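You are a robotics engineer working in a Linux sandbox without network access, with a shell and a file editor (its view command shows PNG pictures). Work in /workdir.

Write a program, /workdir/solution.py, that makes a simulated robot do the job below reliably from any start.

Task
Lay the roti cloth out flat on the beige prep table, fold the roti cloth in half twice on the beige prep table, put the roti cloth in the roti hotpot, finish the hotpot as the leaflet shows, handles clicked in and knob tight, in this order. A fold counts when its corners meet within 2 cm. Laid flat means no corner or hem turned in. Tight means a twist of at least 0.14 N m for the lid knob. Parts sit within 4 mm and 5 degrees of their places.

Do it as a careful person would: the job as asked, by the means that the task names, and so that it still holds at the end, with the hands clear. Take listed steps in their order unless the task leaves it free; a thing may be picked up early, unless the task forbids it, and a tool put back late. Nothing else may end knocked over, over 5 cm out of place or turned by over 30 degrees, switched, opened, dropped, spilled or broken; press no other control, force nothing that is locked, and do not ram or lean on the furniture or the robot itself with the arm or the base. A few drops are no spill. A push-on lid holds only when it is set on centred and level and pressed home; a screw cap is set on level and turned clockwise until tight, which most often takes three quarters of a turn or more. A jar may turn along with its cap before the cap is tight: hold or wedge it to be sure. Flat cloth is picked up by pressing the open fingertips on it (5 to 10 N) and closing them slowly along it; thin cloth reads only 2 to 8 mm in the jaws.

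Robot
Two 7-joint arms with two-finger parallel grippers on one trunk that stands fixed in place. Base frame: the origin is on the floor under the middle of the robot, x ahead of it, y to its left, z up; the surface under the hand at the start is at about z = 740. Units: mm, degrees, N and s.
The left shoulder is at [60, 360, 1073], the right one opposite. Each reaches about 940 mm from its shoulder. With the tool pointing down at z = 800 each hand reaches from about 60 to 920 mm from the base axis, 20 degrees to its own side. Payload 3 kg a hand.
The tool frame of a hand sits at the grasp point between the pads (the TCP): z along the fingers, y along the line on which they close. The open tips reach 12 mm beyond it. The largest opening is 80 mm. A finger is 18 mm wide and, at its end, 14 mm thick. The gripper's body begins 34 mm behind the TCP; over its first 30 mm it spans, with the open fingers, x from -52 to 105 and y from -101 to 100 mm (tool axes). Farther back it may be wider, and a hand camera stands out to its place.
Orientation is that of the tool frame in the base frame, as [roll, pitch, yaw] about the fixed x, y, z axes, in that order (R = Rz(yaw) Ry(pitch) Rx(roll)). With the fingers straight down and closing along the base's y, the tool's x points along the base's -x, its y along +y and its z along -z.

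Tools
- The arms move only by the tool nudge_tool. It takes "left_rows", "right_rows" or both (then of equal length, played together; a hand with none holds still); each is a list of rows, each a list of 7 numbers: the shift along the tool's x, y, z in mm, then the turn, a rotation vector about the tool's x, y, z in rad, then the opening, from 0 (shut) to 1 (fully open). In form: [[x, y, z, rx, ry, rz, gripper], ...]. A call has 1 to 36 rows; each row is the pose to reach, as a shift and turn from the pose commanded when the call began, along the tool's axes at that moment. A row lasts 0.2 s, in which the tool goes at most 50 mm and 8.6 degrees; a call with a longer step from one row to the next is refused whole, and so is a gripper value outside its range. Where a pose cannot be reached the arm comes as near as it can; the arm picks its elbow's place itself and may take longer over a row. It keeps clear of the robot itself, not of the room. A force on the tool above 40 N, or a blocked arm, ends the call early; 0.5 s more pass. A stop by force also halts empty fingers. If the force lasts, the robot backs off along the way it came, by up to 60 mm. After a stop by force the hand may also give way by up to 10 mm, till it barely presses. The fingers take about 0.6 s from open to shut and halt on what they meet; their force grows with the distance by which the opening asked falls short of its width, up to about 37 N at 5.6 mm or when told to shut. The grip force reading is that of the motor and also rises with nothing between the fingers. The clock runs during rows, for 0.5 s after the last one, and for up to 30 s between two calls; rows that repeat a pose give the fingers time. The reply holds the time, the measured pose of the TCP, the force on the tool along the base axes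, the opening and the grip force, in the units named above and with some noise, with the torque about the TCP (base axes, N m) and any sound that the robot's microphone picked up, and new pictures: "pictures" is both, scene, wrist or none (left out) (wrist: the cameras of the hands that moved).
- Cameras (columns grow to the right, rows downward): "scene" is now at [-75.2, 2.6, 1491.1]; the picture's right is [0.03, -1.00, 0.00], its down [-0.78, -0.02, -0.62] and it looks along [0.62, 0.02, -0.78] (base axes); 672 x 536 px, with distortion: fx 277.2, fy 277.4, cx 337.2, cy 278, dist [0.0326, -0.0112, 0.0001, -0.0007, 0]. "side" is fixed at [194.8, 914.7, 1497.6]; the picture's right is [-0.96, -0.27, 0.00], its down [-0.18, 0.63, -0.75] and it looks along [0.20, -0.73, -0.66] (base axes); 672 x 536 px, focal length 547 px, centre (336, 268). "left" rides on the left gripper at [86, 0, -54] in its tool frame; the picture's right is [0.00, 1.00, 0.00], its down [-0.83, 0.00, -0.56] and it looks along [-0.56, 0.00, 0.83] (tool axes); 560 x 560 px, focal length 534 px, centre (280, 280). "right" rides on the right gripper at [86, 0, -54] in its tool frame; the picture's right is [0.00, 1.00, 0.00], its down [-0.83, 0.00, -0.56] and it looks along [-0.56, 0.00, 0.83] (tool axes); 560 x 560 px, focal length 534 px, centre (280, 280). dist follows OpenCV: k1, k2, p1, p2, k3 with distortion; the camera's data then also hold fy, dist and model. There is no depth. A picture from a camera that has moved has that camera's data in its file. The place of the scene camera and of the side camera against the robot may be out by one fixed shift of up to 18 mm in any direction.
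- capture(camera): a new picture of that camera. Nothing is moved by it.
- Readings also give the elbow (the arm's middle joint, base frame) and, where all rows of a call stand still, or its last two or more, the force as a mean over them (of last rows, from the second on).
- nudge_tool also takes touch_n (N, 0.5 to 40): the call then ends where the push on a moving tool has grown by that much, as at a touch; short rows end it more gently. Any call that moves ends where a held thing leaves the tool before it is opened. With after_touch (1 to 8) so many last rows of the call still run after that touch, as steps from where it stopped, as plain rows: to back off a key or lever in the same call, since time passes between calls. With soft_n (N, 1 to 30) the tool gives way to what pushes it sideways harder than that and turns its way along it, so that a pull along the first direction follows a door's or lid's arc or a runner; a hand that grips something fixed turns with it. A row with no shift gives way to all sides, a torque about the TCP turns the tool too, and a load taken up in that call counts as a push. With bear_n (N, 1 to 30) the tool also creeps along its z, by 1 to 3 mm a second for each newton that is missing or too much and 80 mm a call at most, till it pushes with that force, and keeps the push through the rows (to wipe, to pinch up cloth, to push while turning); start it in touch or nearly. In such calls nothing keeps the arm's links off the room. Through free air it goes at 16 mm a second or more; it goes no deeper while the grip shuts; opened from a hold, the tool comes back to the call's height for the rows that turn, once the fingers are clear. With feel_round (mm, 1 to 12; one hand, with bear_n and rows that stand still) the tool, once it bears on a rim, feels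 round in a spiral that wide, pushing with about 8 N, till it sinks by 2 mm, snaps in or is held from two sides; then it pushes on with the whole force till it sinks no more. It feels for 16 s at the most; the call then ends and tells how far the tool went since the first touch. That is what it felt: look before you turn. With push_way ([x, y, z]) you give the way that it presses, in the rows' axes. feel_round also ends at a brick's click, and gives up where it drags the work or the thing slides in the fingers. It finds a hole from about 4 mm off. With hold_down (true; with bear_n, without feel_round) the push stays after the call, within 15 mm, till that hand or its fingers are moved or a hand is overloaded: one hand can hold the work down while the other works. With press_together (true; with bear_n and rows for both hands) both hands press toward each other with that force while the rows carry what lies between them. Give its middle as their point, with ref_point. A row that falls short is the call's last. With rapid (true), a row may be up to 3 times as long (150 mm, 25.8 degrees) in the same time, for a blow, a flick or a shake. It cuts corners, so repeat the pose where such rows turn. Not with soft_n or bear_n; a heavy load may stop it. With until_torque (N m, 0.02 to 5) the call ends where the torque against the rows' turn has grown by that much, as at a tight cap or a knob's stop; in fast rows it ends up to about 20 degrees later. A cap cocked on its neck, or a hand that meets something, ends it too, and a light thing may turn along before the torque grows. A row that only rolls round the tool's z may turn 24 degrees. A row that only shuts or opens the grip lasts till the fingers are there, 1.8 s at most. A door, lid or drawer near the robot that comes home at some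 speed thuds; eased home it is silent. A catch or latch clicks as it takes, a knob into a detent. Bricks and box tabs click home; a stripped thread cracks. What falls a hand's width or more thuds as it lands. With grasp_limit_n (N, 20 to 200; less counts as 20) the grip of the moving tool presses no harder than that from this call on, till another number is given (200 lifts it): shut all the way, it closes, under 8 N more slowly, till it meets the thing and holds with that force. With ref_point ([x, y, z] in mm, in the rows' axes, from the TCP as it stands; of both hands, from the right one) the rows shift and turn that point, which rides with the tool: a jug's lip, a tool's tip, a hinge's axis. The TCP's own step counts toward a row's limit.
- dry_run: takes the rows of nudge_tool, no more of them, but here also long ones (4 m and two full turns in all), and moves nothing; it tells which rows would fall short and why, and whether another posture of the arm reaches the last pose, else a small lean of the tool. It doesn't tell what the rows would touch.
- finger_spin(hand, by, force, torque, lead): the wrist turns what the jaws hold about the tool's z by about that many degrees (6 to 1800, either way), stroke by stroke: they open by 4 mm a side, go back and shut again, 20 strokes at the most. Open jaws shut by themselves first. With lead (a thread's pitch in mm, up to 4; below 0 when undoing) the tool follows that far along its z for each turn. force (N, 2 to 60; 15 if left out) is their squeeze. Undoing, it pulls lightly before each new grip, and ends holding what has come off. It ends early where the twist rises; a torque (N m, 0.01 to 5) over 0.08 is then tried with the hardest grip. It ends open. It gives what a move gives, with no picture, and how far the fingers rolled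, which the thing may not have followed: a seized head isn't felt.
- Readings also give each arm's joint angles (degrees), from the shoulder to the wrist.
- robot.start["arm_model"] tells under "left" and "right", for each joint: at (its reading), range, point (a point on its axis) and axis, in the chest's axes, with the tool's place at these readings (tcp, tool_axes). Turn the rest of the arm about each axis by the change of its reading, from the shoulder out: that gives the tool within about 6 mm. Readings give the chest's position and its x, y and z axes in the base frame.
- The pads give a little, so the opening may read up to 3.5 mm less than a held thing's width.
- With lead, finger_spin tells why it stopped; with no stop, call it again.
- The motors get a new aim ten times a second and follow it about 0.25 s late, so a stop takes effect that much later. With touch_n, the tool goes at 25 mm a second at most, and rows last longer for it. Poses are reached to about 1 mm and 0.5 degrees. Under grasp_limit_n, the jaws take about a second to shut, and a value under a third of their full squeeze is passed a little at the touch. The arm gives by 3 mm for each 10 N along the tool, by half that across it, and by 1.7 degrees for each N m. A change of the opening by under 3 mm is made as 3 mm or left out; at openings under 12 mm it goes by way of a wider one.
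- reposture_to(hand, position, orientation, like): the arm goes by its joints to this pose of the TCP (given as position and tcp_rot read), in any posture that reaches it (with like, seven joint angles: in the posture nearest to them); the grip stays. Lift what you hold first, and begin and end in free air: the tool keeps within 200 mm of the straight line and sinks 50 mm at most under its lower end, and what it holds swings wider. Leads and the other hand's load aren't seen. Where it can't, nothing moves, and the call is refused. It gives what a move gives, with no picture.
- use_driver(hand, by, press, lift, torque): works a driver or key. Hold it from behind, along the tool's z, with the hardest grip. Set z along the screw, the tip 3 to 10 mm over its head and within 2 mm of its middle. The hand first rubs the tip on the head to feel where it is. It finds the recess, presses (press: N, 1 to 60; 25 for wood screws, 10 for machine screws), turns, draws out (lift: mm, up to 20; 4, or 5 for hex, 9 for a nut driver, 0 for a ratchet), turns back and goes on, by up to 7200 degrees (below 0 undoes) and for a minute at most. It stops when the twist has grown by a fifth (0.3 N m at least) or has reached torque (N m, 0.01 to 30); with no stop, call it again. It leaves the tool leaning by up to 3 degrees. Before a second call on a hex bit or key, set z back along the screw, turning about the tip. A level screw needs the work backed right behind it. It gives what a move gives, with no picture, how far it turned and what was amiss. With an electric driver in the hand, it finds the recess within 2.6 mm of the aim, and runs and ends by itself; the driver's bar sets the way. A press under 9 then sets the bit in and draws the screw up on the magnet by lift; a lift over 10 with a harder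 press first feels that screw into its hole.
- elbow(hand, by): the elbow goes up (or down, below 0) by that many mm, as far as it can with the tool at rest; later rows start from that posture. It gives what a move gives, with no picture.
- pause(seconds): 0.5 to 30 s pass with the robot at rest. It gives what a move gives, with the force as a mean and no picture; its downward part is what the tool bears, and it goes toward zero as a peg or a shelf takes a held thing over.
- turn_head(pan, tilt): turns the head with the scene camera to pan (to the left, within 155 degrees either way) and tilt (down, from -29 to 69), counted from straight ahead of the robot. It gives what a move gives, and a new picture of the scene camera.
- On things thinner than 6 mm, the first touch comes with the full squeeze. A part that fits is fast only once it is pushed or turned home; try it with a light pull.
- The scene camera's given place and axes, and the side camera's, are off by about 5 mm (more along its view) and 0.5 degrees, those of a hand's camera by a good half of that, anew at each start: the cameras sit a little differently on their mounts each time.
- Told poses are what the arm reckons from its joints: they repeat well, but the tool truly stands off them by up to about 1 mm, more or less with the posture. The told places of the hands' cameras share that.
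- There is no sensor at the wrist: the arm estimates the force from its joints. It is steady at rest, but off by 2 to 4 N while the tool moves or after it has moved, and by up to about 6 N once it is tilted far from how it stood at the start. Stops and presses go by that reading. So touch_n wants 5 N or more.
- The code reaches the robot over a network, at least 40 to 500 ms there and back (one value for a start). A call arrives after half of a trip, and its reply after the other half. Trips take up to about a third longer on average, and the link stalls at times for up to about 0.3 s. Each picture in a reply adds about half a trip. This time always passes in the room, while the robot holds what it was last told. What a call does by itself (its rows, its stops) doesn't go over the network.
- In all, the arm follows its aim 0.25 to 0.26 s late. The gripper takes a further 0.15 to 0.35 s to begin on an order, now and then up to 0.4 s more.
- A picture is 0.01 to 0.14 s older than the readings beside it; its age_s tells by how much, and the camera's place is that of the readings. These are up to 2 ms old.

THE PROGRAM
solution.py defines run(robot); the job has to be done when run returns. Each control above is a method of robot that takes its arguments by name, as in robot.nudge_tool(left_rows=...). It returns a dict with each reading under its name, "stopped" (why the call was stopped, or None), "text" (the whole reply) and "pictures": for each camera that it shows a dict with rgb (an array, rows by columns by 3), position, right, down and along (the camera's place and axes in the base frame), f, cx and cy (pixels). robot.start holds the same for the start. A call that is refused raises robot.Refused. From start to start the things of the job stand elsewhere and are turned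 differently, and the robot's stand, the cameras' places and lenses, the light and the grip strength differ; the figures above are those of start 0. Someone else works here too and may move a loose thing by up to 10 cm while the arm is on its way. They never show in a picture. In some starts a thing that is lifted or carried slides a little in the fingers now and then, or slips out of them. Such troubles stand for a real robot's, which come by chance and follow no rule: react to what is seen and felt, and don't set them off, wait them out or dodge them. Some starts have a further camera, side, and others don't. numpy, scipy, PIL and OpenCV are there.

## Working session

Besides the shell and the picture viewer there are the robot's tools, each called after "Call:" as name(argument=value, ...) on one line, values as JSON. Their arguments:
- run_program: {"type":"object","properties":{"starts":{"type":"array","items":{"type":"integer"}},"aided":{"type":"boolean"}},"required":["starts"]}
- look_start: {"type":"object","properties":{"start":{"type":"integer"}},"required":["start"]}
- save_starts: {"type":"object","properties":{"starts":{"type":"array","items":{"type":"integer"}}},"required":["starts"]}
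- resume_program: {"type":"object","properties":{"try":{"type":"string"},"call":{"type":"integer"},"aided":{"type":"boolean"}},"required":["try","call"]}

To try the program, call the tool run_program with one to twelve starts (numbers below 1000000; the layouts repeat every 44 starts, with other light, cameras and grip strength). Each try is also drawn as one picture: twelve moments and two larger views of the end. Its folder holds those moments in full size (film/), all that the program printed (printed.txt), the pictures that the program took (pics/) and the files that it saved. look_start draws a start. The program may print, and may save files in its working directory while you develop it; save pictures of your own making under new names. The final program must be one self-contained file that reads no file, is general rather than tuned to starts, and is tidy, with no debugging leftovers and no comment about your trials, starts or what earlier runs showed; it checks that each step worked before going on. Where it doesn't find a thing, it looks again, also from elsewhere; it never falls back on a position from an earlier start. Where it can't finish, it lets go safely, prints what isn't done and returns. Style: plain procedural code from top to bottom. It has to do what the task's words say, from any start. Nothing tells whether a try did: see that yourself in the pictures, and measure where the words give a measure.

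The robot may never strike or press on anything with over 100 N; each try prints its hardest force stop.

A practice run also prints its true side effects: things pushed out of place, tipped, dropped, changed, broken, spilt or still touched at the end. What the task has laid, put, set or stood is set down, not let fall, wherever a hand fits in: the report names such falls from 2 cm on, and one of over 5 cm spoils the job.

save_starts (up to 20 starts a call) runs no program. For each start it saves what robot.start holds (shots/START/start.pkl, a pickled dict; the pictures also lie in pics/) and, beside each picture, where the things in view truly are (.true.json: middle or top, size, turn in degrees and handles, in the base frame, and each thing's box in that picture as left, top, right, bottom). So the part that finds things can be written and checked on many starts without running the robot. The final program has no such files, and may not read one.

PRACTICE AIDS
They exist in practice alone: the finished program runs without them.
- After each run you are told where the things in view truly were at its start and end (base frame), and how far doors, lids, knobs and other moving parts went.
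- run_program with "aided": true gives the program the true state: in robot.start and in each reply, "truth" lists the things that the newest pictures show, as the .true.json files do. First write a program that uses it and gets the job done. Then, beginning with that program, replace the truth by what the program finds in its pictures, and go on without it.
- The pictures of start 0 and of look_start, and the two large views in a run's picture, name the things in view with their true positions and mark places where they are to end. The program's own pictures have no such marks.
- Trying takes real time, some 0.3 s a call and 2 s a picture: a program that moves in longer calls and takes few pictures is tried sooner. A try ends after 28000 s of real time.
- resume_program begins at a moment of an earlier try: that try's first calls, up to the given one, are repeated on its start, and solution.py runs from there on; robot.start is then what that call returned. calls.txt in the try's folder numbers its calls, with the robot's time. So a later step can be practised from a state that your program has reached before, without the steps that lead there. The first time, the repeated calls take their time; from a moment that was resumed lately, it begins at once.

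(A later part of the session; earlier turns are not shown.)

```bash
cd /workdir; for r in 032 033 034; do echo == $r; cut -c1-260 runs/${r}_start7/log.txt | tail -n 34; done
```

```text
== 032
pulled t=35.1 r [560.6, 129.5, 842.6, 174.2, -0.2, 0.3] F=[0.1, -0.9, 1.1] gap=11.5 gf=38.3
   >> right joints allow a turn about the tool's z of: [270.0, -100.0]
back t=36.1 r [561.5, 129.8, 840.3, 174.2, -0.2, 0.3] F=[0.5, -0.3, 0.7] gap=11.5 gf=37.3
gripped t=45.6 r [581.2, -278.3, 802.5, 91.0, -0.1, -0.1] F=[0.1, -1.2, 0.8] gap=11.5 gf=38.1
lifted t=47.2 r [580.7, -277.8, 880.0, 91.0, -0.1, -0.2] F=[-0.2, -0.5, -1.5] gap=11.5 gf=37.9
[{'name': 'hotpot handle', 'centre': [562.0, 130.0, 814.0], 'size': [68.0, 14.0, 62.0], 'yaw': -6.0, 'tilt': 0, 'foot_top_z': [783.0, 845.0]}, {'name': 'hotpot handle', 'centre': [532.0, -162.0, 828.0], 'size': [68.0, 14.0, 62.0], 'yaw': -6.0, 'tilt': 0, 'foot
felt 5.0 t=55.6 r [529.6, -165.5, 837.2, 173.9, -0.1, 0.5] F=[-1.6, -3.0, 1.8] gap=11.5 gf=38.0
   >> right joints allow a turn about the tool's z of: [310.0, -100.0] | the right tool went since the first touch: [-2.2, -2.9, -13.8] | heard: snap | stopped in row 10 (right hand): it sank and bears again, or is held from two sides; the commanded pose is no
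[{'name': 'hotpot handle', 'centre': [562.0, 131.0, 814.0], 'size': [68.0, 14.0, 62.0], 'yaw': -6.0, 'tilt': 0, 'foot_top_z': [783.0, 845.0]}, {'name': 'hotpot handle', 'centre': [530.0, -165.0, 813.0], 'size': [68.0, 14.0, 62.0], 'yaw': -6.0, 'tilt': 0, 'foot
pulled t=57.9 r [530.0, -165.7, 845.3, 174.0, -0.1, 0.9] F=[-0.9, -0.5, -3.4] gap=11.5 gf=38.1
   >> right joints allow a turn about the tool's z of: [310.0, -100.0]
back t=59.0 r [529.9, -166.1, 843.4, 174.0, -0.1, 0.5] F=[-1.4, -1.6, -2.6] gap=11.5 gf=36.9
at lid t=69.7 r [605.0, -573.2, 778.7, 0.0, 0.0, 0.0] F=[0.2, -1.1, 1.7] gap=25.5 gf=0.0
gripped t=71.5 r [604.9, -573.2, 778.7, 0.0, 0.0, -0.1] F=[0.2, -1.6, 1.9] gap=5.3 gf=37.6
lifted t=73.8 r [605.4, -572.8, 810.2, -0.0, 0.0, 0.0] F=[-0.5, -1.2, -3.5] gap=5.3 gf=38.0
[{'name': 'hotpot lid', 'centre': [606.0, -572.0, 789.0], 'size': [264.0, 264.0, 36.0], 'yaw': 43.0, 'tilt': 0, 'foot_top_z': [771.0, 807.0]}]
over t=81.3 r [547.1, -13.6, 861.7, 0.0, 0.0, 0.3] F=[-0.4, -0.7, -2.0] gap=5.3 gf=37.8
[{'name': 'hotpot lid', 'centre': [547.0, -13.0, 841.0], 'size': [264.0, 264.0, 36.0], 'yaw': 43.0, 'tilt': 0, 'foot_top_z': [822.0, 860.0]}]
felt 18.3 t=99.6 r [544.8, -14.9, 841.5, -0.2, 0.3, -0.1] F=[0.1, -5.7, 8.7] gap=5.3 gf=37.9
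   >> right joints allow a turn about the tool's z of: [120.0, -280.0] | the right tool went since the first touch: [-2.4, -0.9, -4.7]
right off by 4.1 [543.3, -12.7, 917.0, -0.1, 0.4, -0.0] [544.8, -15.0, 920.0, -0.1, 0.4, -0.0] []
[{'name': 'hotpot lid', 'centre': [545.0, -15.0, 821.0], 'size': [264.0, 264.0, 36.0], 'yaw': 48.0, 'tilt': 0, 'foot_top_z': [803.0, 839.0]}]
gripped t=107.7 r [468.8, -280.8, 768.6, 1.2, 0.1, -0.3] F=[-0.1, -1.6, -0.9] gap=35.0 gf=37.8
over t=110.7 r [546.2, -14.8, 868.7, -0.1, -0.3, -0.0] F=[-1.5, -1.1, -0.6] gap=35.0 gf=38.0
[{'name': 'lid knob', 'centre': [547.0, -14.0, 860.0], 'size': [36.0, 36.0, 29.0], 'yaw': -90.0, 'tilt': 0, 'foot_top_z': [845.0, 874.0]}]
felt 4.3 t=115.0 r [544.8, -15.8, 856.9, -0.1, -0.1, -0.2] F=[0.8, -1.6, 1.4] gap=35.0 gf=37.5
   >> right joints allow a turn about the tool's z of: [120.0, -280.0] | the right tool went since the first touch: [-1.7, -1.0, -5.3] | stopped in row 10 (right hand): it sank and bears again, or is held from two sides; the commanded pose is now the measured 
[{'name': 'lid knob', 'centre': [545.0, -15.0, 848.0], 'size': [36.0, 36.0, 29.0], 'yaw': -90.0, 'tilt': 0, 'foot_top_z': [833.0, 862.0]}]
spun 66.9 t=181.9 r [542.8, -16.6, 857.1, 259.4, 0.6, -0.6] F=[-0.5, -1.3, -0.3] gap=54.0 gf=0.1
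   >> fingers rolled: 1000.0 | strokes: 7
[{'name': 'lid knob', 'centre': [542.0, -15.0, 845.0], 'size': [36.0, 36.0, 29.0], 'yaw': -11.0, 'tilt': 0, 'foot_top_z': [830.0, 859.0]}] [{'name': 'hotpot lid', 'centre': [542.0, -15.0, 821.0], 'size': [264.0, 264.0, 36.0], 'yaw': 37.0, 'tilt': 0, 'foot_top_
spun 61.7 t=243.6 r [541.3, -19.1, 856.9, 259.1, 0.4, -0.3] F=[0.3, -0.3, 0.6] gap=54.3 gf=0.0
   >> fingers rolled: 541.0 | strokes: 7
[{'name': 'lid knob', 'centre': [541.0, -18.0, 845.0], 'size': [36.0, 36.0, 29.0], 'yaw': -173.0, 'tilt': 0, 'foot_top_z': [830.0, 859.0]}] [{'name': 'hotpot lid', 'centre': [541.0, -18.0, 821.0], 'size': [264.0, 264.0, 36.0], 'yaw': -35.0, 'tilt': 0, 'foot_to
== 033
roll 15 2.0s T=[0.15, 0.12, -0.12] j7=-149.5 t=169.5 r [546.5, -15.0, 841.5, 226.8, 0.5, 0.2] F=[-4.3, -3.5, 15.5] gap=35.0 gf=38.2
   >> right joints allow a turn about the tool's z of: [350.0, -60.0]
[('roti hotpot', [547.0, -16.0, 775.0], -10.0), ('hotpot lid', [548.0, -15.0, 821.0], 48.0), ('lid knob', [548.0, -15.0, 845.0], 81.0)]
roll 15 2.1s T=[0.05, 0.22, 0.0] j7=-134.7 t=171.6 r [546.6, -14.7, 841.4, 211.9, 0.7, 0.2] F=[-3.9, -3.4, 15.2] gap=35.0 gf=38.0
   >> right joints allow a turn about the tool's z of: [330.0, -70.0]
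[('roti hotpot', [547.0, -16.0, 775.0], -10.0), ('hotpot lid', [548.0, -15.0, 821.0], 48.0), ('lid knob', [548.0, -15.0, 845.0], 66.0)]
roll 15 2.1s T=[0.12, 0.01, -0.03] j7=-120.0 t=173.7 r [546.5, -14.6, 841.7, 196.8, 0.6, 0.1] F=[-3.2, 0.5, 14.8] gap=35.0 gf=37.6
   >> right joints allow a turn about the tool's z of: [320.0, -90.0]
[('roti hotpot', [547.0, -16.0, 775.0], -10.0), ('hotpot lid', [548.0, -15.0, 821.0], 48.0), ('lid knob', [548.0, -15.0, 845.0], 51.0)]
roll 15 2.1s T=[0.03, -0.01, 0.0] j7=-105.3 t=175.8 r [546.5, -14.3, 841.6, 181.8, 0.5, -0.0] F=[-3.0, -0.6, 14.6] gap=35.0 gf=37.7
   >> right joints allow a turn about the tool's z of: [300.0, -100.0]
[('roti hotpot', [547.0, -16.0, 775.0], -10.0), ('hotpot lid', [548.0, -15.0, 821.0], 48.0), ('lid knob', [548.0, -15.0, 845.0], 36.0)]
roll 15 2.1s T=[0.11, 0.09, -0.1] j7=-90.9 t=177.9 r [546.6, -14.1, 841.5, 167.1, 0.6, -0.0] F=[-1.7, -0.3, 15.7] gap=35.0 gf=37.8
   >> right joints allow a turn about the tool's z of: [290.0, -120.0]
[('roti hotpot', [547.0, -16.0, 775.0], -10.0), ('hotpot lid', [548.0, -15.0, 821.0], 48.0), ('lid knob', [548.0, -15.0, 845.0], 21.0)]
roll 15 2.1s T=[0.13, 0.24, -0.12] j7=-76.1 t=180.0 r [546.6, -13.5, 841.4, 151.9, 0.7, -0.1] F=[-4.2, -1.5, 16.7] gap=35.0 gf=37.9
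   >> right joints allow a turn about the tool's z of: [270.0, -130.0]
[('roti hotpot', [547.0, -16.0, 775.0], -10.0), ('hotpot lid', [549.0, -15.0, 821.0], 48.0), ('lid knob', [549.0, -15.0, 845.0], 6.0)]
roll 15 2.1s T=[0.25, 0.14, 0.05] j7=-61.8 t=182.1 r [546.9, -13.5, 841.3, 136.9, 0.4, -0.3] F=[-3.7, -2.7, 16.3] gap=34.7 gf=37.5
   >> right joints allow a turn about the tool's z of: [260.0, -150.0]
[('roti hotpot', [547.0, -16.0, 775.0], -10.0), ('hotpot lid', [549.0, -15.0, 821.0], 48.0), ('lid knob', [549.0, -15.0, 845.0], -9.0)]
roll 15 2.1s T=[0.24, 0.24, 0.1] j7=-47.4 t=184.2 r [547.1, -13.7, 841.1, 121.9, 0.4, -0.4] F=[-2.1, -1.8, 15.9] gap=34.7 gf=37.7
   >> right joints allow a turn about the tool's z of: [240.0, -160.0]
[('roti hotpot', [547.0, -16.0, 775.0], -10.0), ('hotpot lid', [549.0, -15.0, 821.0], 48.0), ('lid knob', [549.0, -15.0, 845.0], -23.0)]
roll 15 2.0s T=[-0.04, 0.07, 0.02] j7=-32.8 t=186.2 r [547.2, -13.9, 841.0, 106.7, 0.0, -0.5] F=[-0.1, 0.3, 15.4] gap=34.7 gf=37.6
   >> right joints allow a turn about the tool's z of: [230.0, -180.0]
[('roti hotpot', [547.0, -16.0, 775.0], -10.0), ('hotpot lid', [548.0, -15.0, 821.0], 48.0), ('lid knob', [548.0, -15.0, 845.0], -39.0)]
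roll 15 2.1s T=[0.2, 0.21, -0.05] j7=-18.8 t=188.3 r [547.5, -13.9, 841.0, 91.8, -0.2, -0.4] F=[-0.8, 0.9, 15.3] gap=34.7 gf=37.7
   >> right joints allow a turn about the tool's z of: [210.0, -190.0]
[('roti hotpot', [547.0, -16.0, 775.0], -10.0), ('hotpot lid', [548.0, -15.0, 821.0], 48.0), ('lid knob', [548.0, -15.0, 845.0], -53.0)]
roll 15 2.1s T=[0.19, 0.14, 0.03] j7=-4.8 t=190.4 r [548.2, -13.8, 841.0, 76.9, -0.4, -0.3] F=[-0.5, -0.7, 16.9] gap=34.7 gf=37.2
   >> right joints allow a turn about the tool's z of: [200.0, -210.0]
[('roti hotpot', [547.0, -16.0, 775.0], -10.0), ('hotpot lid', [548.0, -15.0, 821.0], 48.0), ('lid knob', [548.0, -15.0, 845.0], -68.0)]
right off by 8.0 [547.4, -15.0, 942.1, 76.8, 0.0, -0.5] [548.2, -13.8, 950.0, 76.9, -0.4, -0.3] []
== 034
 t=190.5 r [548.2, -13.7, 841.0, 76.9, -0.4, -0.3] F=[-0.8, -0.7, 17.1] gap=34.7 gf=37.1
[0.18, 0.11, 0.03] [-23.0, 54.4, 63.6, 112.4, -61.5, 55.9, -4.8]
roll 10 2.9s T=[-0.03, 0.08, 0.17] yaw=66.8 F=[-0.7, 1.1, 17.0]
[('roti hotpot', [547.0, -16.0, 775.0], -10.0), ('hotpot lid', [548.0, -15.0, 821.0], 48.0), ('lid knob', [548.0, -15.0, 845.0], -78.0)]
roll 10 3.1s T=[0.2, 0.15, 0.17] yaw=57.2 F=[-0.7, -1.7, 13.3]
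[('roti hotpot', [547.0, -16.0, 775.0], -10.0), ('hotpot lid', [548.0, -15.0, 821.0], 48.0), ('lid knob', [548.0, -15.0, 845.0], -87.0)]
roll 10 3.1s T=[0.05, -0.07, 0.41] yaw=47.4 F=[0.0, -0.8, 15.6]
[('roti hotpot', [547.0, -16.0, 775.0], -10.0), ('hotpot lid', [548.0, -15.0, 821.0], 42.0), ('lid knob', [548.0, -15.0, 845.0], -96.0)]
roll 10 3.1s T=[0.06, 0.0, 0.48] yaw=37.7 F=[0.0, 0.2, 13.8]
[('roti hotpot', [547.0, -16.0, 775.0], -10.0), ('hotpot lid', [548.0, -15.0, 821.0], 41.0), ('lid knob', [548.0, -15.0, 845.0], -97.0)]
roll 10 3.0s T=[0.15, 0.05, 0.27] yaw=27.5 F=[0.1, -1.3, 13.2]
[('roti hotpot', [547.0, -16.0, 775.0], -10.0), ('hotpot lid', [548.0, -15.0, 821.0], 31.0), ('lid knob', [548.0, -15.0, 845.0], -107.0)]
roll 10 3.1s T=[0.14, 0.08, 0.33] yaw=17.4 F=[0.1, -0.3, 13.3]
[('roti hotpot', [547.0, -16.0, 775.0], -10.0), ('hotpot lid', [548.0, -15.0, 821.0], 21.0), ('lid knob', [548.0, -15.0, 845.0], -117.0)]
roll 10 3.1s T=[0.12, 0.25, 0.45] yaw=7.6 F=[1.8, -0.3, 12.2]
[('roti hotpot', [547.0, -16.0, 775.0], -10.0), ('hotpot lid', [547.0, -14.0, 821.0], 11.0), ('lid knob', [547.0, -14.0, 845.0], -127.0)]
roll 10 3.1s T=[0.28, 0.39, 0.4] yaw=-2.5 F=[0.1, -1.4, 11.9]
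[('roti hotpot', [547.0, -16.0, 775.0], -10.0), ('hotpot lid', [547.0, -15.0, 821.0], 2.0), ('lid knob', [547.0, -15.0, 845.0], -137.0)]
roll 10 3.0s T=[0.04, 0.05, 0.3] yaw=-12.6 F=[-0.3, 1.7, 12.1]
[('roti hotpot', [547.0, -16.0, 775.0], -10.0), ('hotpot lid', [547.0, -14.0, 821.0], -8.0), ('lid knob', [547.0, -14.0, 845.0], -147.0)]
roll 10 3.1s T=[0.22, 0.15, 0.29] yaw=-22.4 F=[0.6, -1.3, 13.1]
[('roti hotpot', [547.0, -16.0, 775.0], -10.0), ('hotpot lid', [547.0, -14.0, 821.0], -18.0), ('lid knob', [547.0, -14.0, 845.0], -156.0)]
roll 10 3.1s T=[0.15, 0.05, 0.08] yaw=-32.6 F=[1.6, -0.7, 12.5]
[('roti hotpot', [547.0, -16.0, 775.0], -10.0), ('hotpot lid', [548.0, -14.0, 821.0], -28.0), ('lid knob', [548.0, -14.0, 845.0], -166.0)]
roll 10 3.1s T=[0.03, 0.21, 0.36] yaw=-42.4 F=[-0.1, -1.5, 13.5]
[('roti hotpot', [547.0, -16.0, 775.0], -10.0), ('hotpot lid', [548.0, -14.0, 821.0], -38.0), ('lid knob', [548.0, -14.0, 845.0], -176.0)]
roll 10 3.1s T=[0.04, 0.02, 0.51] yaw=-52.2 F=[-0.4, -2.3, 12.6]
[('roti hotpot', [547.0, -15.0, 775.0], -10.0), ('hotpot lid', [548.0, -14.0, 821.0], -47.0), ('lid knob', [548.0, -14.0, 845.0], 174.0)]
roll 10 3.1s T=[0.03, -0.04, 0.36] yaw=-62.3 F=[-0.3, 1.4, 12.0]
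[('roti hotpot', [547.0, -15.0, 775.0], -11.0), ('hotpot lid', [548.0, -13.0, 821.0], -57.0), ('lid knob', [548.0, -13.0, 845.0], 165.0)]
right off by 6.5 [547.9, -15.6, 943.8, -63.3, 0.0, 0.1] [548.7, -13.9, 950.0, -62.3, -0.2, 0.5] []
```

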